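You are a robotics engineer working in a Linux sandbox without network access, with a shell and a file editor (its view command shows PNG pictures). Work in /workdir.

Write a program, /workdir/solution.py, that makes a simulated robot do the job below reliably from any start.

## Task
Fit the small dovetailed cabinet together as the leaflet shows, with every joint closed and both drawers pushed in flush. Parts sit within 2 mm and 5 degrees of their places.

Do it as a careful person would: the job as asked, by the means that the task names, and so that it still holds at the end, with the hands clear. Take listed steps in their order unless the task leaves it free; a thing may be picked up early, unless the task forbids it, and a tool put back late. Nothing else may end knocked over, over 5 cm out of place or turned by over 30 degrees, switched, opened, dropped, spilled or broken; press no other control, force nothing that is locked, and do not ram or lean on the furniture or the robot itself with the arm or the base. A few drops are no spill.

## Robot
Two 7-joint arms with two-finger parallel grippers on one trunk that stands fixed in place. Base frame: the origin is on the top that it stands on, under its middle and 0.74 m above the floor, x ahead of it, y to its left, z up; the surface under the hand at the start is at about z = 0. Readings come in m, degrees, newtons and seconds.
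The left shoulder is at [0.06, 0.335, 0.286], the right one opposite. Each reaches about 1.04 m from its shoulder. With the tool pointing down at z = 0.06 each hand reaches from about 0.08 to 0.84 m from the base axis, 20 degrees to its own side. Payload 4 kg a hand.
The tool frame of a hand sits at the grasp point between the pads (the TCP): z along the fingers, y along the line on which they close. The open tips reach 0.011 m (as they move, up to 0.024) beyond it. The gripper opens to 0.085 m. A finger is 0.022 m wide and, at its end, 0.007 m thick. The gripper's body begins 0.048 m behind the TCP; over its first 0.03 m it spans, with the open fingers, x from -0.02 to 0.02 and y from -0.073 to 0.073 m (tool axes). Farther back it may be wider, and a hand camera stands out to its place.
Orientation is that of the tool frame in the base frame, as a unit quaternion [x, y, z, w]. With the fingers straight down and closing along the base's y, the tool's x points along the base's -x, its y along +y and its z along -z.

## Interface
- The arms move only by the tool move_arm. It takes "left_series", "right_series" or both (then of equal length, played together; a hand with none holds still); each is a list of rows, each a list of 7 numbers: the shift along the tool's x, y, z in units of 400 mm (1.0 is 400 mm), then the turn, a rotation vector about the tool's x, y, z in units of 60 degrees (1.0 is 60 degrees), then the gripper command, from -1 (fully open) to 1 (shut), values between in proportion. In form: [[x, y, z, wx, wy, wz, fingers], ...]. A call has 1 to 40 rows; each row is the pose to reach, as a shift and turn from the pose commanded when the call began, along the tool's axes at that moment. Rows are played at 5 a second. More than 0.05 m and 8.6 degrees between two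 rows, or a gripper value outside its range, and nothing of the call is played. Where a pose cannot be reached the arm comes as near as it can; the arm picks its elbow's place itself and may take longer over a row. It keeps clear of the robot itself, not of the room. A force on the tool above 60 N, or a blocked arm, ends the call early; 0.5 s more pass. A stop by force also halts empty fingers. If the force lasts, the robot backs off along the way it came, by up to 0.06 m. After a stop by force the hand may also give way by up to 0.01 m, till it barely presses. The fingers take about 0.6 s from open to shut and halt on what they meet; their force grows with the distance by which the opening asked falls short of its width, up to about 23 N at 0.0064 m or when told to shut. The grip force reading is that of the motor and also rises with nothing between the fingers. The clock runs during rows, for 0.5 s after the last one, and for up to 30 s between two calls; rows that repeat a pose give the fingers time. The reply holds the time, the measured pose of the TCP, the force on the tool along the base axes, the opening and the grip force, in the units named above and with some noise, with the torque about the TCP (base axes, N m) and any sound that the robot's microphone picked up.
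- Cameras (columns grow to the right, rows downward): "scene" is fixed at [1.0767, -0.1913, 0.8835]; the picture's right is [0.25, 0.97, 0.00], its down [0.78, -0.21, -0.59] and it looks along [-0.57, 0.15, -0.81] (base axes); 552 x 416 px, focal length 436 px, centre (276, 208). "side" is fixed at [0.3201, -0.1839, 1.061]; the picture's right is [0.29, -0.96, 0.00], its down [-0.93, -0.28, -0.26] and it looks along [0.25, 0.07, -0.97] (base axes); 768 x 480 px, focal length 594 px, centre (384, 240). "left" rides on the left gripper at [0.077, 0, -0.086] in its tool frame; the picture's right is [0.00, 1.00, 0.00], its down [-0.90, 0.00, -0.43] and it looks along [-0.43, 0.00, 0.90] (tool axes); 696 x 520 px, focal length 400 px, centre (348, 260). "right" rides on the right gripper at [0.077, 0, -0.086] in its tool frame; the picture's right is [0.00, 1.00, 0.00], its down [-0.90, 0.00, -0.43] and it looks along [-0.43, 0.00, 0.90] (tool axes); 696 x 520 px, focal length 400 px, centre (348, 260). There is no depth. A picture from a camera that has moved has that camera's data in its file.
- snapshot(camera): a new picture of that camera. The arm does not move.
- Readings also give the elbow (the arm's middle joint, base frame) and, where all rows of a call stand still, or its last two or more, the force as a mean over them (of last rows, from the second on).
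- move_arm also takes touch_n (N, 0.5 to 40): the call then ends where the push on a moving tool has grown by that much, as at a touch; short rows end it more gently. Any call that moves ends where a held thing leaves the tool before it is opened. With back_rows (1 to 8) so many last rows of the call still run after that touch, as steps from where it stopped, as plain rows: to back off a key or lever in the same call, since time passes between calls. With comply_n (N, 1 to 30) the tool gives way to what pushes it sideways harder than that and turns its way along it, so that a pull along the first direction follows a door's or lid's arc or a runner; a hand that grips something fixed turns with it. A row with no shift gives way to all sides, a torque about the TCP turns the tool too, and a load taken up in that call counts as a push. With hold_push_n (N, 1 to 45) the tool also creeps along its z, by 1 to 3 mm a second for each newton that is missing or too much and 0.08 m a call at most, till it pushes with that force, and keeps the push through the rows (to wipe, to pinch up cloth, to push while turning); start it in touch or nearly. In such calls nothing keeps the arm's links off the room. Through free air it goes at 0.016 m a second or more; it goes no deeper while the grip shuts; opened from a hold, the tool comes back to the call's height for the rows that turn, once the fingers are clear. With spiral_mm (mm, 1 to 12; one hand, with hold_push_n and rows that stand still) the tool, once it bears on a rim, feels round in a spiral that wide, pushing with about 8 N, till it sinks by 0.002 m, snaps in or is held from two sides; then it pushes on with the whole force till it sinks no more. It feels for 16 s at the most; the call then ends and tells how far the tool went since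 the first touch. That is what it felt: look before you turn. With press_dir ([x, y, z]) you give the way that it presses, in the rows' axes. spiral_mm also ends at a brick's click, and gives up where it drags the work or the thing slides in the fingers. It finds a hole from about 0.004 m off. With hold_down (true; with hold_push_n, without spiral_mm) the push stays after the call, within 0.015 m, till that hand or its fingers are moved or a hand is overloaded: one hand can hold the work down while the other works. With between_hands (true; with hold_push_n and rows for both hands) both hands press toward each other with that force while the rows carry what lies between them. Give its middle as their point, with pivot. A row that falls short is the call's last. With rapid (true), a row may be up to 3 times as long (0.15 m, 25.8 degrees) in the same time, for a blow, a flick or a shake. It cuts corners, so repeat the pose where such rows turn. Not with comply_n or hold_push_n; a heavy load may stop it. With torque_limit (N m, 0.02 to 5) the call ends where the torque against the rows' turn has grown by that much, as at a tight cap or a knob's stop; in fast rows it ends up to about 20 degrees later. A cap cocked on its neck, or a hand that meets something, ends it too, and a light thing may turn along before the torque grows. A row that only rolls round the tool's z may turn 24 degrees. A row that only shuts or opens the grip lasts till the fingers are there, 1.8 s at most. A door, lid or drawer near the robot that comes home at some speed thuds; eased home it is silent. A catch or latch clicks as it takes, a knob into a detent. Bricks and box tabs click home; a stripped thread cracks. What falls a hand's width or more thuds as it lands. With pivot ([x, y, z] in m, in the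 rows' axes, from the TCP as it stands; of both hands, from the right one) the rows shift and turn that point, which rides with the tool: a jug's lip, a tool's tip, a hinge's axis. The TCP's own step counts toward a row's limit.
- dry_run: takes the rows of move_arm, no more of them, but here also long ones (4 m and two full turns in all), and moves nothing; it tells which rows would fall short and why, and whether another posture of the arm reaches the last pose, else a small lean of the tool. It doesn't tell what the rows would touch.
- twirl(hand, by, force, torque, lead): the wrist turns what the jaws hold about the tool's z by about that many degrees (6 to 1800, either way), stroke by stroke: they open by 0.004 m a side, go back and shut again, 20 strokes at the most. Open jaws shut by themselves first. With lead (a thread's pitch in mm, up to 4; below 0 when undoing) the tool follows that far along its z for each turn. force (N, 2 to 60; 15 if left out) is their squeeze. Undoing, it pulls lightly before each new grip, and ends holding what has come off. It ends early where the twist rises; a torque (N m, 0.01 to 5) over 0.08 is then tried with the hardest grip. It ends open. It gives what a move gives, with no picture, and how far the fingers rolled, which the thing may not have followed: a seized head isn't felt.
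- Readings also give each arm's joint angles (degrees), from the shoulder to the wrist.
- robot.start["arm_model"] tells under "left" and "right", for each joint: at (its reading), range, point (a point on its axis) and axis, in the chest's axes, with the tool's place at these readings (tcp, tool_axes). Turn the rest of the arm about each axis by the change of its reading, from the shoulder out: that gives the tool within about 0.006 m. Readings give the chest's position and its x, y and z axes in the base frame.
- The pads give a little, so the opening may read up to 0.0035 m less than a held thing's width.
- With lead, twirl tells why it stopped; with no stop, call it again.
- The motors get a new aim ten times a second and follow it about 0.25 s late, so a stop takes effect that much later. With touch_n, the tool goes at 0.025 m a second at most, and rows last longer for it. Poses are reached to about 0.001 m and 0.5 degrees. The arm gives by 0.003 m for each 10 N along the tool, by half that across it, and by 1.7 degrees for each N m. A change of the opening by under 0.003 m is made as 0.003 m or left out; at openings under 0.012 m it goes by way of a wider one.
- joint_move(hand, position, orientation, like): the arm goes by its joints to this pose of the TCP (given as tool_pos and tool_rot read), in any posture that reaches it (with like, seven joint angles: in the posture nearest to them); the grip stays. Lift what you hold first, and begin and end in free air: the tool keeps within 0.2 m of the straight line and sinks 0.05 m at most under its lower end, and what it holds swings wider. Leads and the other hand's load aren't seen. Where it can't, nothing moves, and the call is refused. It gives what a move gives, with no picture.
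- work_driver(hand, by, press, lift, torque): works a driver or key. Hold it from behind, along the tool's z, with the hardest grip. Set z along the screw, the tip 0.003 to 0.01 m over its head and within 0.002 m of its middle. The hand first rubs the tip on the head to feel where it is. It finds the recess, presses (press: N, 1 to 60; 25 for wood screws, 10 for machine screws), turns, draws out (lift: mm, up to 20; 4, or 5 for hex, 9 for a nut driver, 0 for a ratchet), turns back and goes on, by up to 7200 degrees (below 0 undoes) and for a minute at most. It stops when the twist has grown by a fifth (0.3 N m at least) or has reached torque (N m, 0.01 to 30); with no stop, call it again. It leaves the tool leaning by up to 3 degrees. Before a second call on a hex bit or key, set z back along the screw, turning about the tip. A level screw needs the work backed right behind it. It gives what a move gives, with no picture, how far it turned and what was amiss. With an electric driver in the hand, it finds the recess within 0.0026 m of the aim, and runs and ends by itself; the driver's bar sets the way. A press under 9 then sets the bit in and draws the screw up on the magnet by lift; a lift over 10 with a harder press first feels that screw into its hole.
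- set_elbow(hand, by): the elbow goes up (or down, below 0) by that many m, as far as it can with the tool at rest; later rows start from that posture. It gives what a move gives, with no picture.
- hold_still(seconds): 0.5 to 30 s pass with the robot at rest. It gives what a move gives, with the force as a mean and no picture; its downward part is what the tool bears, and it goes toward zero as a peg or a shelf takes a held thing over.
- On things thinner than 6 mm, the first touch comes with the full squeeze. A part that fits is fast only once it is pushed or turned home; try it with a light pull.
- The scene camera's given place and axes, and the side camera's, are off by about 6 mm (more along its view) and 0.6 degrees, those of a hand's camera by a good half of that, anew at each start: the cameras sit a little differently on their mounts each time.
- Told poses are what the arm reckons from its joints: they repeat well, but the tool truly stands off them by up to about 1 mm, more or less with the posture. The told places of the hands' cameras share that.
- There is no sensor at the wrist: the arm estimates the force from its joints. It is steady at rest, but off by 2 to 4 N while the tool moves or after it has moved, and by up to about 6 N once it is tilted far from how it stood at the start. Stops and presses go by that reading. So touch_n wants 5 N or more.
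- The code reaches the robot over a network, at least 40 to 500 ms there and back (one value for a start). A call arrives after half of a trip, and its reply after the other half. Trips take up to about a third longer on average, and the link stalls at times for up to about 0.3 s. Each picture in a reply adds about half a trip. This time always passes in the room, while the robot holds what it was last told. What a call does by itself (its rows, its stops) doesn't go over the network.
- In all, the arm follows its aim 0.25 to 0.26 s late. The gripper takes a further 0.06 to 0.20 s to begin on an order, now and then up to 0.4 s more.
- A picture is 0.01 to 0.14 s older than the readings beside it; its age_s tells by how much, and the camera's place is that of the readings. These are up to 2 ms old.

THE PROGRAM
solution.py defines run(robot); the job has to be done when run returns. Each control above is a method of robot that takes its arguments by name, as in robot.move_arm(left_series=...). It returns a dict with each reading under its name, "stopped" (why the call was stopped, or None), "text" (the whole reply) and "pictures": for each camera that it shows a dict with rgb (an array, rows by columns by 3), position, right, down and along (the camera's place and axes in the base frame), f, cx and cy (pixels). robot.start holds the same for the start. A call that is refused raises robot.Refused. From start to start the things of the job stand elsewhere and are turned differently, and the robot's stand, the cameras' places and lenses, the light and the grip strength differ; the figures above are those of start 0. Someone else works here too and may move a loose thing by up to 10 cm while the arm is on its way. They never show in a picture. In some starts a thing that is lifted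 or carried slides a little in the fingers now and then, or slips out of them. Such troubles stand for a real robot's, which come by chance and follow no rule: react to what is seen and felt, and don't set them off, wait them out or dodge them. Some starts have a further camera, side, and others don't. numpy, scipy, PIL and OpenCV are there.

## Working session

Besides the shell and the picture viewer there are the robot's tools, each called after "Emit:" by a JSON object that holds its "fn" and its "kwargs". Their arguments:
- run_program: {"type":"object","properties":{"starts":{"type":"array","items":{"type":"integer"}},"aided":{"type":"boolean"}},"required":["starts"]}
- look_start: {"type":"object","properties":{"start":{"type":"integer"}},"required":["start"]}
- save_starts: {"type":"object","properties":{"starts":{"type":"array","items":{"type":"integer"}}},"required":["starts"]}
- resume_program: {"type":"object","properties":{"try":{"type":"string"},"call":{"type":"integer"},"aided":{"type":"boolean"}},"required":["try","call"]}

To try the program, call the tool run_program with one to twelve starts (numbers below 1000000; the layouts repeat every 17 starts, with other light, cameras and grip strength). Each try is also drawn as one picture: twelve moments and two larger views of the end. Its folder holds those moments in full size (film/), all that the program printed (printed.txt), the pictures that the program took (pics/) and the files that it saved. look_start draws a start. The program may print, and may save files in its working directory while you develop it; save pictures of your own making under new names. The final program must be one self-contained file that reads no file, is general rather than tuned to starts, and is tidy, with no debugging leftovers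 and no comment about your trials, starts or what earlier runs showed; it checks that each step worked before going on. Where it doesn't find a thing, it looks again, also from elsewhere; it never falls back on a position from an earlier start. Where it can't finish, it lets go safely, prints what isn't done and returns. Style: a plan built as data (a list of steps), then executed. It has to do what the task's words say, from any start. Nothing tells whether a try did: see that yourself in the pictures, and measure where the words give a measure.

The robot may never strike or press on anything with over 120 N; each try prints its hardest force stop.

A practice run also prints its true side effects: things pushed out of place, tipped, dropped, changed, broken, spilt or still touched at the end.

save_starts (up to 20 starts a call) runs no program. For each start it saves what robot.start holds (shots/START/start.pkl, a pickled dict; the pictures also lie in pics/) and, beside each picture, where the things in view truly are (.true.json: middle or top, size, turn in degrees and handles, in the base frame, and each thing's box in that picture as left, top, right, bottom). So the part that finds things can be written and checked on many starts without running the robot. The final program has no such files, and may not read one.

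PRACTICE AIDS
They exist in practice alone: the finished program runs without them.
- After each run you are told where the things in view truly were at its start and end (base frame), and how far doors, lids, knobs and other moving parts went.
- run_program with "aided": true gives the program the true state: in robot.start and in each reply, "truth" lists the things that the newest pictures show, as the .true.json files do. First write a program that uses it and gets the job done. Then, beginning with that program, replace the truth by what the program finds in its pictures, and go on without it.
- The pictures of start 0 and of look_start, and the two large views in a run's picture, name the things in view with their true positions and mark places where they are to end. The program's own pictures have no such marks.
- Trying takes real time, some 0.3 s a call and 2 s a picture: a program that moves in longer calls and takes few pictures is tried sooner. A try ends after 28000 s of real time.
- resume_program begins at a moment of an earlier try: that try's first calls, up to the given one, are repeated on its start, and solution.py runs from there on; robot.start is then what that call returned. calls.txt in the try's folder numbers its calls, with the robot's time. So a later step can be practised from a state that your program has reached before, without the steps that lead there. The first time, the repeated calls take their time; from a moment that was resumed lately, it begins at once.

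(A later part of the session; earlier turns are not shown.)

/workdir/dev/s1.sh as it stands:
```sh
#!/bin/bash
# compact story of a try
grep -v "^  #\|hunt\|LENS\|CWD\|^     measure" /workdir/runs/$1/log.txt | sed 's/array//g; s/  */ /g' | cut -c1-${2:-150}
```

```bash
cd /workdir; cat src/g_job.py
```

```text
# -------------------------------------------------------------------------------- the job

class Job:
    """The actions that the plan is made of."""

    def __init__(self, robot):
        self.cell = Cell(robot)

    def find_jig(self):
        self.cell.find_jig()

    def find_leaflet(self):
        self.cell.find_leaflet()

    def find_parts(self):
        self.cell.find_parts()

    def fit(self, kind, home):
        place = Place(self.cell, kind, home)
        if not place.filled:
            self.cell.take_stock(kind)
            if place.part:
                arm = self.straighten(place)
            else:
                self.uncover(place)
                self.insert(arm := self.fetch(place), place)
            self.release(arm, place)

    def straighten(self, place):
        """Take hold of a part that has been knocked crooked, and set it right where it stands; returns that arm."""
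        part, part.home = place.part, None
        if not (transfer := place.transfer(part, [hold for hold in place.holds(part) if hold[1] is HALF_TURNS[0]])):
            raise Trouble(f'no hand can set the {part.kind} straight')
        arm, last = transfer[0].arm, place.joint.entry[-1]
        self.cell.engage(arm)
        self.seize(*transfer)
        arm.trail = [pose(z=HOVER) @ arm.aim]
        arm.line(place.seat(pose(z=0.5) @ last) @ inv(arm.grip), 1.2, touch_n=9)
        self.press(arm, place, last)
        return arm

    def uncover(self, place):
        """Take the parts off again that are in the way of one that has come out, and lay them on the table."""
        cell = self.cell
        for part in [part for kind in place.joint.covers for part in cell.of_kind(kind) if part.home is not None]:
            for pickup in distinct(pickup for grasp in grasps(part) for pickup in pickups(cell, part, grasp)):
                if landing := first(landings(cell, pickup.arm, part, pickup.grasp, pickup.posture, resting(part.kind))):
                    self.pick(pickup)
                    self.put_down(pickup.arm, landing[1])
                    break

    def fetch(self, place):
        """Get a part for this place into a hand, held so that it can go in; returns that arm."""
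        for _ in range(5):
            self.cell.take_stock(place.kind)
            ready = [part for part in place.spares if part.oriented]
            if transfers := [transfer for part in ready if (transfer := place.transfer(part, place.holds(part)))]:
                pickup, twin = min(transfers, key=lambda transfer: transfer[0].cost)
                self.pick(pickup, twin)
                return pickup.arm
            if detour := first(map(place.detour, place.spares)):
                self.pick(detour[0])
                self.put_down(detour[0].arm, detour[1])
            elif pickup := first(map(place.relay, ready)):
                return self.hand_over(pickup, place)
            elif stroke := first(rake(self.cell, part) for part in place.spares):
                self.draw(stroke)
            else:
                break
        raise Trouble(f'no hand can take the {place.kind} to its place')

    def pick(self, pickup, twin=np.eye(4)):
        """Take a part from where it lies and lift it."""
        arm, part = pickup.arm, pickup.part
        self.cell.engage(arm)
        self.seize(pickup, twin)
        arm.trail = [pose(z=HOVER) @ arm.aim]
        arm.back_out()

    def hand_over(self, pickup, place):
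        """Take a part with one hand and pass it to the other, held so that it can go in; returns that other arm."""
        giver, part = pickup.arm, pickup.part
        self.cell.engage(giver.other)
        self.pick(pickup)
        giver.follow(giver.look())
        if not (takeover := first(place.takeovers(part, [(giver, pickup.grasp._replace(grip=giver.grip))]))):
            raise Trouble(f'the {part.kind} is not held so that it can be passed on')
        *_, at, onward, twin = takeover
        giver.go(ends_of_reach(at @ inv(giver.grip))[1::-1])
        giver.follow(giver.look())
        self.seize(onward, twin)
        giver.let_go()
        giver.park()
        onward.arm.trail.clear()
        return onward.arm

    def seize(self, pickup, twin):
        """Line the open hand up with a part by sight, and close on it."""
        cell, arm, part, grasp = self.cell, pickup.arm, pickup.part, pickup.grasp

        def sighted():
            if not cell.measure([arm.look()], part):
                raise Trouble(f'the {part.kind} is not where it was seen')
            if not opening_for(cell, part, grasp):
                raise Trouble(f'the fingers have no room at the {part.kind}')
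            return part.pose @ inv(grasp.grip)

        arm.tried.append(grasp.grip)
        arm.fingers(pickup.opening)
        arm.go(ends_of_reach(part.pose @ inv(grasp.grip)))
        tool = sighted()
        arm.advance(tool @ pose(z=-35), 10)
        arm.advance(tool, 4)
        tool = sighted()
        if gap(arm.pose, tool)[0] > 1.5:
            arm.advance(tool, 4)
        arm.fingers(0)
        if not grasp.width - 4 < arm.width < grasp.width + 2:
            arm.fingers(pickup.opening)
            raise Trouble(f'the fingers did not close on the {part.kind}')
        offset = twist(inv(arm.pose) @ part.pose @ inv(grasp.grip))
        part.origin = (part.pose, part.rest, part.fixture) if part.home is None else None
        arm.take(part, pose(*offset * (1, 0, 1, 0, 1, 0)) @ grasp.grip @ twin)

    def put_down(self, arm, spot):
        self.cell.engage(arm)
        arm.go(ends_of_reach(spot @ inv(arm.grip))[::-1])
        with contextlib.suppress(Trouble):
            arm.follow(arm.look())
        self.lower(arm, spot)

    @staticmethod
    def lower(arm, spot):
        """Lower the held part toward a pose on the table till it touches, and let go."""
        part = arm.held
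        for height, step in ((12, 8), (-4, 1.5)):
            if arm.line(pose(z=height) @ spot @ inv(arm.grip), step, touch_n=6):
                break
        arm.line(frame(arm.pose[:3, 3], arm.aim[:3, :3]))
        part.pose, part.rest, part.doubtful = spot, spot, True
        arm.let_go()

    def draw(self, stroke):
        """Draw a part over the table with the fingertips."""
        arm, part = stroke.arm, stroke.part
        self.cell.engage(arm)
        arm.fingers(RAKE_OPENING)
        arm.go(stroke.way)
        if not self.cell.measure([arm.look()], part):
            raise Trouble(f'the {part.kind} is not where it was seen')
        arm.advance(stroke.way[1], 4)
        arm.line(stroke.way[-1], 5, touch_n=12)
        part.pose = frame((arm.aim - stroke.way[1])[:3, 3]) @ part.pose
        part.doubtful = True
        arm.trail = [pose(z=HOVER) @ arm.aim]
        arm.back_out()

    def witness(self, arm, place):
        """Have the other hand watch a joint from where it sees the held part's flank; returns whether it got there."""
        headings = heading_of(arm.aim[:3, 1]) + np.add.outer((0, 180), (0, 20, -20, 40, -40, 55, -55)).ravel()
        view = self.cell.glance(place.seat(place.joint.gates[-1])[:3, 3], (320, 380, 450), (35, 45, 25), headings)
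        arm.line(arm.aim)
        return view is not None

    def observe(self, arm, watched):
        """Measure the held part and the cabinet in one picture, or in two if the other hand watches."""
        cell, views = self.cell, [arm.look()]
        if watched:
            cell.adjust(views, cell.jig, play=0.05)
            views.append(cell.align(arm.other.look()))
        arm.follow(*views)
        cell.adjust(views, cell.jig, play=0.2)

    def insert(self, arm, place):
        """Line the held part up by sight and feel it into its joint, a little aside each time that it catches."""
        part, joint = arm.held, place.joint

        def tool(offset):
            return place.seat(offset) @ inv(arm.grip)

        def way():
            if not (poses := place.passage(part, arm.grip, arm.width, margin=-0.5)):
                raise Trouble(f'the {part.kind} is not held so that it can go in')
            return poses

        def goes_in(nudge):
            for offset in joint.entry:
                arm.trail.append(arm.aim)
                arm.line(tool(nudge @ offset), 1.2, touch_n=9)
                self.observe(arm, watched)
                if place.lag(part, offset) > 1.8:
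                    return False
            return True

        arm.go(way())
        self.observe(arm, watched := arm.edge_on and self.witness(arm, place))
        for gate in joint.gates:
            way()
            arm.advance(tool(gate), 4)
        across = self.cell.bottom.pose[:3, :2].T @ arm.aim[:3, 1]
        for count, steps in enumerate(NUDGES):
            nudge = pose(*steps @ (across[::-1] * (1, -1), across))
            self.observe(arm, watched := watched or (count == 2 and self.witness(arm, place)))
            way()
            arm.line(tool(nudge @ joint.gates[-1]), 4)
            if goes_in(nudge):
                return self.press(arm, place, nudge)
            arm.back_out(len(joint.gates))
        part.oriented = part.kind not in MOUTHS
        raise Trouble(f'the {part.kind} does not go in')

    @staticmethod
    def press(arm, place, offset):
        """Close a joint that goes downward by a firm push."""
        if place.joint.way[2]:
            arm.line(place.seat(offset @ pose(z=-3)) @ inv(arm.grip), 1)
            arm.line(place.seat(offset) @ inv(arm.grip), 2)

    @staticmethod
    def release(arm, place):
        part = arm.held
        arm.let_go()
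        part.home, part.origin = place.home, None
        if not place.check(arm.look()):
            part.lose()
            raise Trouble(f'the {part.kind} does not sit right')

    def square(self):
        """If the cabinet has crept in the jig, pinch one of its ends where that end belongs."""
        cell, choices = self.cell, []
        if cell.creep < CREEP:
            return
        proper = cell.jig.pose @ pose(carry(inv(cell.jig.pose), cell.bottom.centre[None])[0, 0], 0, 14)
        for arm, end, lean, turn in itertools.product(cell.arms, both(58), (0, 20, -20, 40, -40), (0, 180)):
            tool = proper @ pose(end, 0, 36, ry=lean) @ pose(rx=180) @ pose(z=-fingertip(60), rz=turn)
            way = [tool @ pose(z=-HOVER), tool]
            if clearance(placed(np.linspace(*way, 5), hand_spheres(FULL_OPENING)), cell.obstacles(), cell.stand).min() > 2:
                choices.append((arm.stance(way)[1] + 60 * arm.parked + abs(lean), arm, way))
        arm, way = cheapest(choices, 'no hand can get at the cabinet')
        cell.engage(arm)
        arm.fingers(FULL_OPENING)
        arm.go(way)
        arm.advance(way[1], 4)
        for opening in (72, 68, 64, 0, FULL_OPENING):
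            arm.fingers(opening)
        arm.back_out()
        motion = proper @ inv(cell.bottom.pose)
        for part in cell.cluster(cell.jig)[1:]:
            part.pose = motion @ part.pose
        self.inspect()
        if cell.creep > 2 * CREEP:
            raise Trouble('the cabinet is not square in the jig')

    def push(self, kind, home):
        """Push a drawer flush with the shut fingertips on its knob, and check by sight."""
        cell, place = self.cell, Place(self.cell, kind, home)
        drawer, choices, slack = place.part, [], 0
        if place.proud < FLUSH:
            return

        def tool(finger, short):
            return place.seat(pose(y=-short)) @ finger

        for arm, lean, turn in itertools.product(cell.arms, (10, 25, 40, 0, -10), (0, 180)):
            finger = pose(*KNOB, rx=lean) @ pose(rx=180) @ pose(rz=90 + turn)
            finger = finger @ pose(x=-11 * np.sign(finger[1, 0]), z=-fingertip(0))
            way = [tool(finger, place.proud + 6) @ pose(z=-HOVER), tool(finger, place.proud + 6), tool(finger, 0)]
            if (clearance(placed(np.array(way), hand_spheres(0)), cell.obstacles(drawer), cell.stand).min() > 3
                    and clearance(placed(way[0], hand_spheres(FULL_OPENING)), cell.obstacles(), cell.stand) > 3):
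                choices.append((arm.stance(way)[1] + 60 * arm.parked + abs(lean - 15) / 2 + 60 * (finger[1, 0] > 0), arm, way, finger))
        arm, way, finger = cheapest(choices, 'no hand can get at the knob')
        cell.engage(arm)
        arm.go(way)
        for _ in range(5):
            arm.fingers(0)
            arm.advance(tool(finger, place.proud + 6), 5)
            arm.trail.append(arm.aim)
            arm.line(tool(finger, (2.5 if place.proud > 6 else 0.1) - slack), 1.5, touch_n=9)
            reached = -(inv(place.seat()) @ arm.pose @ inv(finger))[1, 3]
            drawer.pose = drawer.pose @ pose(y=max(0, place.proud - reached - slack))
            arm.trail = [tool(finger, reached + 6) @ pose(z=-HOVER), tool(finger, reached + 6)]
            arm.back_out()
            arm.fingers(FULL_OPENING)
            if not place.check(arm.look()):
                raise Trouble('the drawer does not sit right')
            print('PUSHED', reached, place.proud)
            if place.proud < FLUSH / 2:
                return
            slack = np.clip(place.proud - reached, -2, 2)
        raise Trouble('the drawer does not go flush')

    def inspect(self):
        """Look at the cabinet, best from the front, and see how it stands and whether every part still sits in its place."""
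        cell, ahead = self.cell, heading_of(self.cell.jig.pose[:3, 1])
        if view := first(cell.glance((cell.jig.pose @ pose(0, -10, 40))[:3, 3], CLOSE, (45, 55, 35, 65, 78),
                                     ahead + np.arange(-aside, aside + 1, 20)) for aside in (60, 100, 160)):
            if not cell.measure([view], cell.jig):
                raise Trouble('the jig is not where it was seen')
            print('INSPECT', [(t.kind, np.round(edge_evidence([view], [t], cell.things), 1)) for t in cell.cluster(cell.jig)], cell.creep)
            for part in cell.cluster(cell.jig)[2:]:
                Place(cell, part.kind, part.home).check(view)

    def recover(self):
        """Get the hands out of tight places and empty, and make sure again where everything is."""
        cell = self.cell
        for part in cell.of_kind(*RESTS):
            part.doubtful |= not part.fixture
        for arm in cell.arms:
            with contextlib.suppress(Trouble):
                arm.back_out()
        for arm in cell.arms:
            if part := arm.held:
                if landing := first(landings(cell, arm, part, Grasp(0, arm.grip, arm.width), arm.posture, resting(part.kind))):
                    self.put_down(arm, landing[1])
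                else:
                    self.set_down(arm)
        if cell.of_kind('leaflet'):
            cell.take_stock()
            self.inspect()

    def set_down(self, arm):
        """Put the held part straight down, whichever way up it is."""
        part = arm.held
        self.lower(arm, pose(z=-carry(part.pose, part.shape.corners)[:, 2].min()) @ part.pose)
        part.lose()

    def withdraw(self):
        for arm in self.cell.arms:
            if arm.held:
                self.set_down(arm)
            arm.park()

    def attempt(self, action, *arguments):
        """Do an action; returns whether it worked."""
        try:
            action(self, *arguments)
        except (Trouble, ValueError, LookupError) as trouble:
            print(f'Trouble: {trouble}.')
            return False
        return True

    def is_undone(self, step):
        """Whether what an earlier step achieved has been lost since."""
        place = Place(self.cell, *step.arguments) if step.arguments else None
        return place and (not place.filled or (step.action is Job.push and place.proud > FLUSH))


def cheapest(choices, complaint):
    """Of some tuples that begin with a cost, the rest of the best one."""
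    if (best := min(choices, key=lambda choice: choice[0], default=[np.inf]))[0] == np.inf:
        raise Trouble(complaint)
    return best[1:]


Step = namedtuple('Step', 'name action arguments', defaults=[()])

ATTEMPTS = 8
RIGHT_DRAWER, LEFT_DRAWER = ('drawer', pose(32, -12, 24.5)), ('drawer', pose(-32, -12, 24.5))
PLAN = [
    Step('find the jig', Job.find_jig),
    Step('find the leaflet', Job.find_leaflet),
    Step('find the parts', Job.find_parts),
    Step('fit the right side', Job.fit, ('side', pose(65.2, 0, 24.9))),
    Step('fit the left side', Job.fit, ('side', pose(-65.2, 0, 24.9, ry=180))),
    Step('fit the back panel', Job.fit, ('back panel', pose(0, 21.8, 24.85))),
    Step('fit the divider', Job.fit, ('divider', pose(0, -5.7, 24.45))),
    Step('look the open carcass over', Job.inspect),
    Step('fit the top', Job.fit, ('top', pose(0, 0, 49.8))),
    Step('fit the handle', Job.fit, ('handle', pose(0, 0, 62.3))),
    Step('set the right drawer in', Job.fit, RIGHT_DRAWER),
    Step('push the right drawer flush', Job.push, RIGHT_DRAWER),
    Step('set the left drawer in', Job.fit, LEFT_DRAWER),
    Step('push the left drawer flush', Job.push, LEFT_DRAWER),
    Step('look the cabinet over', Job.inspect),
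    Step('square the cabinet in the jig', Job.square),
    Step('take the hands away', Job.withdraw),
]


def run(robot):
    job, setbacks, index = Job(robot), Counter(), 0
    while index < len(PLAN) and setbacks[index] < ATTEMPTS:
        if worked := job.attempt(PLAN[index].action, *PLAN[index].arguments):
            for arm in job.cell.arms:
                arm.forget()
        elif not any(job.attempt(Job.recover) for _ in range(3)):
            break
        following = next((earlier for earlier in range(index) if job.is_undone(PLAN[earlier])), index + worked)
        setbacks[index] += following <= index
        index = following
    if index < len(PLAN):
        any(job.attempt(Job.withdraw) for _ in range(3))
        print(f'Not done: {"; ".join(step.name for step in PLAN[index:])}.')
    else:
        print('The cabinet is together.')
```

```bash
cd /workdir; dev/s1.sh 023_start134 | sed -n '1,140p' | cut -c1-140 | grep -n "=====\|PICK\|SEATED\|Trouble\|lag\|WITNESS" | head -90; cat src/f_joints.py
```

```text
1:===== find_jig 
2:===== find_leaflet 
3:===== find_parts 
5:===== fit ('side',)
8:PICK side right cost 46 w 60 open 80 lean 0 grip [ 0. -0. 26.] at [165. 144. 35.] 
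12: lag 0.0
14: lag 0.3
15:SEATED side [ 0.32 0.02 0.42 0. -0.25 0.45] [24.2 27.6]
16:===== fit ('side',)
17:PICK side right cost 52 w 60 open 80 lean 10 grip [-4. -0. 27.] at [164. 254. 36.] 
21: lag -0.0
23: lag 0.3
24:SEATED side [ 0.22 -0.01 0.24 0.14 0.1 -0.29] [22.9 25.9]
25:===== fit ('back panel',)
26:PICK back panel right cost 31 w 4 open 24 lean 0 grip [ 0. -0. 22.] at [317. 199. 27.] 
27:WITNESS True
31: lag 3.2
34: lag 3.5
37: lag 3.2
40: lag -0.1
42: lag 0.4
44: lag 0.1
45:SEATED back panel [-0.64 -0.26 0.68 0.16 -0.07 -0.02] [3.8 4.5]
46:===== fit ('divider',)
47:PICK divider right cost 31 w 8 open 28 lean 0 grip [ 0. 0. 25.] at [164. 199. 29.] 
48:WITNESS True
52: lag 0.2
53:SEATED divider [-0.04 -0.24 0.52 0.06 -0.03 -0.18] [6.4 7.5]
54:===== inspect 
56:SEATED side [-0.08 -0.15 0.26 0.21 -0.08 0.12] [22.3 24.3]
57:SEATED side [ 0.44 -0.46 0.49 -0.07 -0.02 -0.12] [23.4 24.9]
58:SEATED divider [ 0.02 -0.52 0.7 0.36 0.13 -0.02] [6.4 7.2]
59:SEATED back panel [-0.5 -1.2 0.45 0.47 -0.02 -0.38] [3. 3.9]
60:===== fit ('top',)
62:PICK top right cost 48 w 60 open 80 lean 10 grip [ 1. 0. 17.] at [ 340. -293. 6.] 
66: lag 3.7
69: lag 4.2
70:WITNESS True
73: lag 5.4
76: lag 4.1
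79: lag 3.9
82: lag 3.7
85: lag 4.1
88: lag 3.4
91: lag 4.2
94: lag 2.5
97: lag 4.0
100: lag 4.2
103: lag 2.6
106: lag 4.3
109: lag 2.7
112: lag 4.1
113:Trouble: the top does not go in.
114:===== recover 
117:SEATED side [-0.2 -0.14 0.4 -0.08 -0.22 -0.26] [19.9 21.8]
118:SEATED side [-0.09 -0.26 0.23 -0.02 -0.05 -0.34] [27.8 30.4]
119:SEATED divider [-0.66 0.01 0.68 0.05 -0.31 -0.16] [5.9 7. ]
120:SEATED back panel [-0.3 -0.83 0.88 0.69 0.04 0.05] [3. 4.2]
121:===== fit ('top',)
123:PICK top right cost 49 w 60 open 80 lean 0 grip [22. 0. 15.] at [ 480. -362. 6.] 
127: lag -1.0
129: lag 0.9
130:SEATED top [ 0.44 -0. -0.03 0.09 0.18 -0.1 ] [22.5 26.7]
131:===== fit ('handle',)
132:PICK handle right cost 47 w 72 open 85 lean 0 grip [-0. 0. 16.] at [393. 160. 15.] 
136: lag 2.3
139: lag 1.1


# ---------------------------------------------------------------------------- the cabinet

Joint = namedtuple('Joint', 'way gates entry hosts covers approach twins')
Joint.__doc__ = """How a part goes in: its way, the offsets from home at which it is lined up by sight and those through
which it then goes by touch, the parts that take it and those that must not be in yet, how the fingers best point,
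and the turns that leave it the same."""


def above(*heights):
    return [pose(z=height) for height in heights]


def nose_up(depth, height, tilt):
    """A drawer whose rear lower edge is so deep in its opening and so high over the floor."""
    return pose(0, depth - 18, height - 19.5, rx=tilt) @ pose(0, -30, 19.5)


JOINTS = {
    'side': Joint(-Z, above(28, 13), above(6, 0), 'bottom', ('handle', 'top', 'back panel'), -Z, HALF_TURNS[:1]),
    'back panel': Joint(-Z, above(58, 43), above(36.5, 31, 0), 'side', ('handle', 'top'), -Z, HALF_TURNS),
    'divider': Joint(-Z, above(50, 7), above(0), 'bottom', ('handle', 'top'), -Z, HALF_TURNS),
    'top': Joint(-Z, above(28, 13), above(6, 0), 'side', ('handle',), -Z, HALF_TURNS[:1]),
    'handle': Joint(-Z, above(24, 10), above(4, 0), 'top', (), -Z, HALF_TURNS[:2]),
    'drawer': Joint(Y, [nose_up(-22, 55, 6), nose_up(-18, 6, 6), nose_up(-5, 1.8, 6)],
                    [nose_up(2.5, 1.8, 6), nose_up(2.5, -0.4, 6), nose_up(6, -0.3, 0), nose_up(25, 0.2, 0)],
                    'bottom', (), unit(0.5 * Y - Z), HALF_TURNS[:1]),
}
# Steps aside for a part that catches: in the plane of the pads, where its place is least sure, and across it.
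NUDGES = 0.45 * np.array([(0, 0), (0, 0), (1, 0), (-1, 0), (0, 1), (0, -1), (2, 1), (-2, -1), (2, -1), (-2, 1),
                          (3.5, 0), (-3.5, 0), (0, 2), (0, -2), (5, 0), (-5, 0)])
KNOCKS = np.array([pose(0, y, z, *angle * axis) for y, z, angle, axis in
                   itertools.product(range(-12, 4, 3), range(0, 10, 3), range(-30, 31, 2), (X, Y, Z))])
KNOB = np.array([0, -30.4, -2])
FLUSH, CREEP = 1.4, 1.3


class Place:
    """Where one part belongs in the cabinet."""

    def __init__(self, cell, kind, home):
        self.cell, self.kind, self.home, self.joint = cell, kind, home, JOINTS[kind]
        self.usual_grade = 0.6 if kind == 'drawer' else 0.85

    @property
    def part(self):
        return next((thing for thing in self.cell.things if thing.home is self.home), None)

    @property
    def filled(self):
        return bool(self.part and self.part.fixture)

    @property
    def proud(self):
        """How far its part stands out to the front."""
        return -(inv(self.seat()) @ self.part.pose)[1, 3]

    @property
    def spares(self):
        return [thing for thing in self.cell.of_kind(self.kind) if thing.home is None]

    def seat(self, offset=np.eye(4)):
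        """The part's pose at an offset from its home, going by the parts that take it as they now stand."""
        bottom, drawn, found = self.cell.bottom, [], []
        for host in [part for part in self.cell.cluster(bottom) if part.kind == self.joint.hosts] or [bottom]:
            points = np.array([(host.home[0, 3], self.home[1, 3] + step, 0) for step in both(3)])
            drawn += list(points[:, :2] @ (1, 1j))
            found += list(carry(inv(bottom.pose) @ host.pose @ inv(host.home), points)[:, :2] @ (1, 1j))
        turn = np.angle(np.vdot(drawn - np.mean(drawn), found - np.mean(found)))
        shift = np.mean(found) - np.mean(drawn) * np.exp(1j * turn)
        return (bottom.pose @ pose(shift.real, shift.imag, rz=np.degrees(turn))
                @ frame(self.home[:3, 3]) @ offset @ frame((0, 0, 0), self.home[:3, :3]))

    def lag(self, part, offset=np.eye(4)):
        """How far the part's last corner is short of an offset from home, along its way."""
        corners = np.array(list(itertools.product(*zip(part.shape.low, part.shape.high))))
        short = (carry(self.seat(offset), corners) - carry(part.pose, corners)) @ self.cell.jig.pose[:3, :3] @ self.joint.way
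        return short.max()

    def trace(self, views):
        """Fit the part to the views wherever it is near here, if need be as knocked about a little; returns its grade."""
        cell, part = self.cell, self.part
        whole, *others = cell.groups(cell.jig)[0]
        groups = [whole._replace(things=whole.things + [part]), *others, Group([part], part.pose, (1, 2, 1, 1, 1, 1))]
        fit(views, groups, cell.things, (8, 6, 4, 3, 2, 2))
        was, (confirmed, shown) = part.pose, edge_evidence(views, [part], cell.things)
        if confirmed < 0.8 * self.usual_grade * shown:
            foot = frame((*part.centre[:2], carry(was, part.shape.corners)[:, 2].min()), cell.bottom.pose[:3, :3])
            knocked = hunt(views, part, foot @ KNOCKS @ inv(foot) @ was, (1.5, 1.5, 1.5, 3, 3, 3), cell.things)
            if knocked * shown < confirmed + max(0.2 * shown, 2.5):
                part.pose = was
        return edge_grade(views, [part], cell.things)

    def sits(self, views, least):
        """Whether the part sits right, with at least this share of its usual grade; one that hardly shows is taken to."""
        cell, part, turn = self.cell, self.part, frame((0, 0, 0), self.home[:3, :3])
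        part.fixture, hidden = None, edge_evidence(views, [part], cell.things)[1] < 3.5
        confirmed = hidden or self.trace(views) > least * self.usual_grade
        home = self.seat() @ inv(turn)
        error = twist(inv(home) @ part.pose @ inv(turn))
        print('SEATED', part.kind, error, np.round(edge_evidence(views, [part], cell.things), 1))
        if hidden or (confirmed and (abs(error[:3]) * (1 - self.joint.way.clip(0, 1))).max() < 2 and abs(error[3:]).max() < 3.5):
            part.pose, part.fixture = home @ pose(*error * (1, 1, 0, 0, 0, 1)) @ turn, cell.jig
            cell.adjust(views, part, play=0.3)
        return self.filled

    def check(self, view):
        """Whether the part sits right. If the view raises a doubt, close looks decide whether it is crooked or gone."""
        cell, part = self.cell, self.part
        before = {thing: thing.pose for thing in cell.things}
        if not self.sits([view], least=0.6):
            for thing in before:
                thing.pose = before[thing]
            views = list(cell.close_looks(part.centre)) or [view]
            if not self.sits(views, least=0.4) and edge_grade(views, [part], cell.things) < 0.6 * self.usual_grade:
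                part.lose()
        return self.filled

    def passage(self, part, grip, width, margin=1.5):
        """The tool's first, last and parting pose on the way in, if the hand and the part have room."""
        cell, way = self.cell, np.array([self.seat(offset) for offset in self.joint.gates + self.joint.entry])
        tools, strangers = way @ inv(grip), [thing for thing in cell.obstacles(part) if thing not in cell.cluster(cell.jig)]
        if (clearance(placed(tools, hand_spheres(width)), cell.obstacles(part), cell.stand).min() > margin
                and room_to_let_go(cell, part, tools[-1], width, margin - 1)
                and clearance(placed(way, as_spheres(part.shape.edge[::4])), strangers).min() > 3):
            return [tools[0], tools[-1], tools[-1] @ pose(z=-HOVER)]

    def holds(self, part):
        """Grasps of the part as it lies with which it could go in, each with the turn under which it does."""
        result = []
        for grasp, twin in itertools.product(grasps(part), self.joint.twins):
            axes = self.home[:3, :3] @ (grasp.grip @ twin)[:3, :3].T
            if abs(axes[2, 1]) < 0.3 and axes[2, 2] < -0.4:
                lean = np.degrees(np.arccos(min(1, axes[:, 2] @ self.joint.approach)))
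                blind = max(0, axes[:2, 0] @ self.joint.way[:2])
                result.append((grasp._replace(cost=grasp.cost + 0.6 * lean + 30 * blind), twin))
        return sorted(result, key=lambda hold: hold[0].cost)

    def transfer(self, part, holds):
        """The best way for one hand to take the part straight to this place: a pickup and a turn, or None."""
        best, least = None, np.inf
        for grasp, twin in holds:
            if grasp.cost + 20 > least:
                break
            if opening_for(self.cell, part, grasp) and (way := self.passage(part, grasp.grip @ twin, grasp.width)):
                for pickup in pickups(self.cell, part, grasp):
                    cost = pickup.cost + pickup.arm.stance(way, pickup.posture)[1]
                    if cost < least:
                        best, least = (pickup._replace(cost=cost), twin), cost
        return best

    def detour(self, part):
        """A pickup and a pose on the table from which the part can then be taken straight to this place, or None."""
        cell = self.cell
        starts = distinct(pickup for grasp in grasps(part) for pickup in pickups(cell, part, grasp))
        for rest in resting(part.kind) if starts else ():
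            with part.moved_to(rest):
                holds = [(grasp, twin) for grasp, twin in self.holds(part)[:300] if self.passage(part, grasp.grip @ twin, grasp.width)]
            for pickup in starts if holds else ():
                best, least = None, np.inf
                for cost, spot in landings(cell, pickup.arm, part, pickup.grasp, pickup.posture, [rest])[:16]:
                    with part.moved_to(spot):
                        onward = self.transfer(part, holds[:40])
                    if onward and cost + onward[0].cost < least:
                        best, least = (pickup, spot), cost + onward[0].cost
                if best:
                    return best

    def takeovers(self, part, offers):
        """For each of some (arm, grasp) that lets the other arm take the part over and bring it here: how, and with which turn."""
        with part.moved_to(self.seat()):
            holds = [grasp for grasp, twin in self.holds(part) if twin is HALF_TURNS[0] and self.passage(part, grasp.grip, grasp.width)]
        holds = [(hold._replace(grip=hold.grip @ twin), twin) for hold in holds[:60] for twin in self.joint.twins]
        takers = np.array([sweep(hold, (0, 15, 35)) for hold, _ in holds])
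        for giver, grasp in offers if holds else ():
            apart = np.flatnonzero(clearance(takers, [], sweep(grasp, (0, 15, 35))) > 5)
            for hold, twin in (holds[index] for index in apart[:6]):
                if found := meeting(self.cell, giver, part, grasp, hold):
                    at, pickup = found
                    if pickup.arm.stance(self.passage(part, hold.grip @ twin, hold.width))[0] is not None:
                        yield giver, grasp, at, pickup, twin
                        break

    def relay(self, part):
        """A pickup after which the other hand can take the part over and bring it here, or None."""
        offers = ((pickup.arm, grasp) for grasp in grasps(part) for pickup in pickups(self.cell, part, grasp))
        for giver, grasp, *_ in self.takeovers(part, offers):
            return first(pickup for pickup in pickups(self.cell, part, grasp) if pickup.arm is giver)


def distinct(pickups, count=200):
    """The best of the first few pickups for each arm and each way in which the fingers point at the part."""
    best = {}
    for pickup in sorted(itertools.islice(pickups, count), key=lambda pickup: pickup.cost):
        best.setdefault((pickup.arm, *np.round(pickup.grasp.grip[2, :3], 1)), pickup)
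    return list(best.values())
```

```bash
cd /workdir; cat src/a_shapes.py
```

```text
"""Fit the dovetailed cabinet together with two arms and their hand cameras.

Lengths are in mm, angles in degrees, forces in N and poses are 4 x 4 matrices in the base frame.
The cabinet's own axes are x along its length, y toward its back and z up.
"""
import contextlib
import copy
import functools
import itertools
from collections import Counter, namedtuple

import cv2
import numpy as np
from numpy.linalg import inv, norm
from scipy.sparse.csgraph import dijkstra
from scipy.spatial import cKDTree
from scipy.spatial.transform import Rotation


class Trouble(Exception):
    """An action could not be done or did not have its effect."""


class Refusal(Trouble):
    """The robot would not begin a move."""


def first(candidates):
    """The first candidate that is something, or None."""
    return next(filter(None, candidates), None)


# ---------------------------------------------------------------------------------- poses

X, Y, Z = np.eye(3)


def frame(position, axes=np.eye(3)):
    result = np.zeros(np.broadcast_shapes(np.shape(position)[:-1], np.shape(axes)[:-2]) + (4, 4))
    result[..., :3, :3], result[..., :3, 3], result[..., 3, 3] = axes, position, 1
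    return result


def pose(x=0., y=0., z=0., rx=0., ry=0., rz=0.):
    return frame((x, y, z), Rotation.from_rotvec((rx, ry, rz), degrees=True).as_matrix())


def twist(motion):
    """The six numbers that pose() turns into this motion."""
    return np.r_[motion[:3, 3], Rotation.from_matrix(motion[:3, :3]).as_rotvec(degrees=True)]


def gap(one, other):
    """Distance and angle between two poses."""
    change = twist(inv(one) @ other)
    return norm(change[:3]), norm(change[3:])


def carry(motion, points):
    return points @ np.swapaxes(motion[..., :3, :3], -1, -2) + motion[..., None, :3, 3]


def unit(vectors):
    return vectors / np.maximum(norm(vectors, axis=-1, keepdims=True), 1e-9)


def spin(axis, angles):
    """Rotations about a coordinate axis by angles in radians."""
    i, j = (axis + 1) % 3, (axis + 2) % 3
    result = np.zeros(np.shape(angles) + (3, 3))
    result[..., axis, axis] = 1
    result[..., i, i] = result[..., j, j] = np.cos(angles)
    result[..., j, i], result[..., i, j] = np.sin(angles), -np.sin(angles)
    return result


def rigid(axes):
    return Rotation.from_matrix(axes).as_matrix()


def heading_of(direction):
    return np.degrees(np.arctan2(direction[1], direction[0]))


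HALF_TURNS = [pose(), pose(rz=180), pose(rx=180), pose(ry=180)]


# --------------------------------------------------------------------------------- shapes

TABLE, WALNUT, MAPLE, CHERRY, BLACK, OAK, PAPER, OTHER = range(8)


class Prism:
    """A convex solid through some outlines, each given with its level along one axis."""

    def __init__(self, sections, material, axis=2, rounded=False):
        count, bands = len(sections[0][1]), len(sections) - 1
        self.corners = np.vstack([np.insert(np.array(outline, float), axis, level, axis=1) for level, outline in sections])
        self.material, self.rounded, self.faces, self.edges = material, rounded, [], []
        for base, i in itertools.product(range(0, bands * count, count), range(count)):
            a, b = base + i, base + (i + 1) % count
            self.faces.append([a, b, b + count, a + count])
            self.edges += [(a, b, a, a - count if base else -2), (b, b + count, a, b)]
        self.edges += [(a + count, b + count, a, -1) for a, b, *_ in self.faces[-count:]]
        self.faces += [list(range(count)), list(range(-count, 0))]
        a, b, c = self.corners[[face[:3] for face in self.faces]].transpose(1, 0, 2)
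        normals = unit(np.cross(b - a, c - a))
        normals *= np.sign((normals * (a - self.corners.mean(0))).sum(1))[:, None]
        self.planes = np.c_[normals, (normals * a).sum(1)]

    def edge_samples(self, step):
        """For each sample its place, the stretch of edge that it stands for, and the normals on either side."""
        for number, (a, b, one, other) in enumerate(self.edges):
            start, whole = self.corners[a], self.corners[b] - self.corners[a]
            count = int(max(norm(whole) / step + 1, 0 if self.rounded else min(norm(whole), 4)))
            for share in (np.arange(count) + 0.5) / count:
                yield (start + share * whole, whole / count, self.planes[one, :3], self.planes[other, :3]), number

    def face_samples(self, step):
        for index, face in enumerate(self.faces):
            corners, normal = self.corners[face], self.planes[index, :3]
            axes = np.array([unit(corners[1] - corners[0]), np.cross(normal, unit(corners[1] - corners[0]))])
            others = np.delete(self.planes, index, axis=0)
            for offset in itertools.product(*(spaced(size - 2, step) for size in np.ptp(corners @ axes.T, axis=0))):
                point = corners.mean(0) + offset @ axes
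                if (others[:, :3] @ point < others[:, 3] - 0.1).all():
                    yield point, normal


def spaced(length, step):
    count = max(1, int(length / step) + 1)
    return (np.arange(count) - (count - 1) / 2) * step


def drawn_out(outline, levels, material, **options):
    return Prism([(level, outline) for level in levels], material, **options)


def block(xs, ys, zs, material):
    return drawn_out([(xs[0], ys[0]), (xs[1], ys[0]), (xs[1], ys[1]), (xs[0], ys[1])], zs, material)


def circle(u, v, radius):
    return [(u + radius * np.cos(a), v + radius * np.sin(a)) for a in np.radians(np.arange(15, 360, 30))]


def both(half):
    return -half, half


class Shape:
    """Prisms joined into one body, with sample points on its creases and on its faces."""

    def __init__(self, prisms, step=2., boxes=None):
        most = max(len(prism.planes) for prism in prisms)
        self.planes = np.array([np.resize(prism.planes, (most, 4)) for prism in prisms])
        self.boxes = np.array(boxes or [(prism.corners.min(0), prism.corners.max(0)) for prism in prisms])
        self.corners = np.vstack([prism.corners for prism in prisms])
        self.low, self.high = self.boxes[:, 0].min(0), self.boxes[:, 1].max(0)
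        self.materials = np.array([prism.material for prism in prisms])

        edges = [(sample, number * len(prisms) + index, prism.rounded)
                 for index, prism in enumerate(prisms) for sample, number in prism.edge_samples(step)]
        samples, line, rounded = (np.array(values) for values in zip(*edges))
        point, stretch, one, other = samples.transpose(1, 0, 2)
        along = unit(stretch)
        ring = np.array([self.material_at(point + 0.1 * (np.cos(a) * one + np.sin(a) * np.cross(along, one)))
                         for a in np.radians(np.arange(22.5, 360, 45))])
        air = (ring < 0).sum(0)
        flat = (air == 4) & ((ring == ring.max(0)).sum(0) == 4) & ~rounded
        keep = (air > 0) & (air < 8) & ~flat
        self.edge, self.stretch, self.line, self.rounded = point[keep], stretch[keep], line[keep], rounded[keep]
        self.flanks = np.stack([one, other], axis=1)[keep]

        faces = [(sample, prism.material) for prism in prisms for sample in prism.face_samples(2 * step)]
        point, normal = np.array([sample for sample, _ in faces]).transpose(1, 0, 2)
        keep = self.material_at(point + 0.01 * normal) < 0
        self.face, self.facing = point[keep], normal[keep]
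        self.material = np.array([material for _, material in faces])[keep]

    def material_at(self, points):
        inside = (np.einsum('spi,ni->nsp', self.planes[..., :3], points) < self.planes[..., 3]).all(2)
        return np.where(inside, self.materials, -1).max(1)

    def hides(self, points, eye):
        """Which points the body hides from an eye, all in its own frame."""
        rays, centre = eye - points, (self.low + self.high) / 2
        share = (((centre - points) * rays).sum(1) / (rays * rays).sum(1)).clip(0, 1)
        near = norm(points + share[:, None] * rays - centre, axis=1) < norm(self.high - centre)
        normals, offsets = self.planes[..., :3], self.planes[..., 3] - 0.05
        heights = offsets - np.einsum('spi,ni->nsp', normals, points[near])
        slopes = normals @ eye - offsets + heights + 1e-9
        enter = np.where(slopes < 0, heights / slopes, 0).max(2).clip(0, None)
        leave = np.where(slopes > 0, heights / slopes, 1).min(2).clip(None, 1)
        near[near] = (leave - enter > 1e-4).any(1)
        return near


class Wires:
    """Bare edges that show from wherever the x axis points."""

    def __init__(self, lines, count=10):
        self.line = np.repeat(np.arange(len(lines)), count)
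        self.stretch = (lines[self.line, 1] - lines[self.line, 0]) / count
        self.edge = lines[self.line, 0] + self.stretch * (np.arange(len(self.line))[:, None] % count + 0.5)
        self.rounded, self.flanks = self.line < 0, np.tile(X, (len(self.line), 2, 1))
        self.low, self.high = self.edge.min(0), self.edge.max(0)

    @staticmethod
    def hides(points, eye):
        return np.zeros(len(points), bool)


def fingers():
    """The sharp edges of the fully open fingers in the tool frame: those of the metal's side, and two of the pad."""
    lines = np.array([[(11, y, -25), (11, y, 6)] for y in (44.14, 49.16)] + [[(11, 44.8, z), (11, 48.5, z)] for z in (-27, 7)]
                     + [[(-11, 42.6, -25), (-11, 42.6, 2)], [(-6, 42.6, 10.48), (8, 42.6, 10.48)]])
    return np.vstack([lines, lines * (1, -1, 1)])


def board(groove_floor):
    """Bottom or top: a walnut board with two tails at each end and a groove that stops short of the back."""
    prisms = [block(both(4.55), (19.55, 30), both(5), WALNUT), block(both(4.55), (-30, 19.55), groove_floor, WALNUT)]
    for sx in both(1):
        prisms.append(block((sx * 4.55, sx * 59.6), both(30), both(5), WALNUT))
        for sy in both(1):
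            tail = np.array([(59.6, 6.05), (70, 4.25), (70, 25.75), (59.6, 24.05)]) * (sx, sy)
            prisms.append(drawn_out(tail, both(5), WALNUT))
    return prisms


def holes(y, top):
    return [drawn_out(circle(x, y, 3.5), (top - 1, top + 0.02), OTHER) for x in both(22)]


def side():
    prisms = [block(both(5), (-30, 19.45), both(19.9), MAPLE), block(both(5), (24.1, 30), both(19.9), MAPLE),
              block((-0.9, 5), (19.45, 24.1), both(19.9), MAPLE)]
    for heights in ((19.9, 29.65), (-29.65, -19.9)):
        prisms.append(drawn_out([(-5, -5.45), (5, -3.8), (5, 3.8), (-5, 5.45)], heights, MAPLE))
        prisms += [drawn_out([(-5, s * 24.6), (5, s * 26.1), (5, s * 30), (-5, s * 30)], heights, MAPLE) for s in both(1)]
    return prisms


def drawer():
    prisms = [block(both(27.55), (-18, -12.15), both(19.5), CHERRY), block(both(23.55), (26.3, 30), both(19.5), MAPLE),
              block(both(23.55), (-12.15, 26.3), (-19.5, -18), MAPLE), block(both(23.55), (-12.15, 26.3), (-18, -15.5), OTHER),
              drawn_out(circle(0, 0, 6.1), (-30.4, -25), OTHER, axis=1, rounded=True),
              drawn_out(circle(0, 0, 2.3), (-25, -18), OTHER, axis=1, rounded=True)]
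    for s in both(1):
        wall = [(s * 27.25, -12.15), (s * 27.25, 29), (s * 26.25, 30), (s * 23.55, 30), (s * 23.55, -12.15)]
        prisms.append(drawn_out(wall, both(19.5), MAPLE))
    return prisms


def handle():
    def section(radius):
        centres = [(3, 11.5), (-3, 11.5), (-3, 7.5), (3, 7.5)]
        return [(y + radius * np.cos(a), z + radius * np.sin(a)) for quarter, (y, z) in enumerate(centres)
                for a in np.radians(90 * quarter + np.array([0, 30, 60, 90]))]

    ends = [(-36, 0.3), (-35.6, 1.5), (-34.5, 2.6), (-33, 3)]
    prisms = [Prism([(x, section(radius)) for x, radius in ends + [(-x, radius) for x, radius in ends[::-1]]],
                    BLACK, axis=0, rounded=True)]
    for x in both(22):
        prisms += [Prism([(-7.3, circle(x, 0, 5.55)), (4.5, circle(x, 0, 4.5))], BLACK, rounded=True),
                   drawn_out(circle(x, 0, 2.9), (-14.5, -7.3), MAPLE, rounded=True)]
    return prisms


def jig():
    stops = [block((s * 71.3, s * 84.6), both(18.2), (9, 15), MAPLE) for s in both(1)]
    return stops + [block(both(100.5), both(60.5), (0, 9), OAK), block(both(42.3), (31.3, 44.6), (9, 15), MAPLE)]


def leaflet():
    return [drawn_out([(-96.5, 0), (-94.5, 0), (59, 265), (57, 265)], both(210), PAPER, axis=0)]


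SHAPES = {
    'fingers': Wires(fingers()),
    'jig': Shape(jig()),
    'wide rack': Shape([block(both(80), both(42), (0, 18), OAK)]),
    'long rack': Shape([block(both(80), (-64, 20), (0, 18), OAK)] + holes(-44, 18)),
    'leaflet': Shape(leaflet(), step=6., boxes=[[(-210, -97 + 0.58 * z, 0), (210, 97, z + 15)] for z in range(0, 265, 15)]),
    'wall': Shape([block(both(2000), (0, 500), both(2000), OTHER)], step=2000.),
    'bottom': Shape(board((-5, 1.65))),
    'side': Shape(side()),
    'back panel': Shape([block(both(63.5), both(1.9), both(19.85), CHERRY)]),
    'divider': Shape([block(both(3.85), both(24.3), both(22.8), CHERRY)]),
    'top': Shape(board((-1.65, 5)) + holes(0, 5)),
    'handle': Shape(handle()),
    'drawer': Shape(drawer()),
}


Mouth = namedtuple('Mouth', 'frame size beside contrast')
Mouth.__doc__ = """Where a groove comes out of a face: a frame with z outward, the half size of a patch there,
where wood lies beside it, and by how much the two differ at least."""

MOUTHS = {
    'top': [Mouth(pose(y=-30, z=-3.2, rx=90), (2.5, 0.4), ((-10, 0), (10, 0)), 0.2)],
    'side': [Mouth(pose(ry=turn) @ pose(s * 3, 21.6, 19.9), (0.9, 1), ((-s * 5.5, 0), (0, -6)), 0.4) for s, turn in ((-1, 0), (1, 180))],
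}


class Thing:
    """Something on the table. Its rest is a pose in which it lies level, wherever that is, or None if it lies askew.

    It may stand in a fixture. A fitted part has a home in the cabinet, and the jig as its fixture unless it is crooked.
    A doubtful thing may have been moved, a lost one has been, and of one that is not oriented it is not known yet
    which way its groove runs.
    """

    def __init__(self, kind, at, rest=np.eye(4)):
        self.kind, self.shape, self.pose, self.rest = kind, SHAPES[kind], at, rest
        self.fixture = self.home = self.origin = None
        self.doubtful, self.lost, self.oriented = False, False, kind not in MOUTHS

    def lose(self):
        self.doubtful, self.lost, self.oriented = True, True, self.kind not in MOUTHS
        self.rest = self.fixture = self.home = None

    @property
    def centre(self):
        return self.pose[:3, 3]

    def surrounds(self, point):
        local = carry(inv(self.pose), point)
        return ((local > self.shape.boxes[:, 0].min(0) - 3) & (local < self.shape.boxes[:, 1].max(0) + 3)).all()

    @contextlib.contextmanager
    def moved_to(self, at):
        """Think of the thing as lying somewhere else for a while."""
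        real, self.pose = self.pose, at
        try:
            yield
        finally:
            self.pose = real

    def hides(self, points, eye):
        local = carry(inv(self.pose), np.vstack([points, eye]))
        return self.shape.hides(local[:-1], local[-1])

    def overlap(self, others):
        """The share of its surface that would lie inside other things or under the table."""
        points = carry(self.levelled(), self.shape.face - 1.5 * self.shape.facing)[::3]
        inside = points[:, 2] < -1
        for other in others:
            inside |= other.shape.material_at(carry(inv(other.pose), points)) >= 0
        return inside.mean()

    def levelled(self):
        """Its pose without any error in height and tilt."""
        if self.rest is None:
            return self.pose
        axes = (self.pose @ inv(self.rest))[:3, :3]
        heading = np.degrees(np.arctan2(axes[1, 0] - axes[0, 1], axes[0, 0] + axes[1, 1]))
        return frame((*self.centre[:2], self.rest[2, 3]), (pose(rz=heading) @ self.rest)[:3, :3])
```

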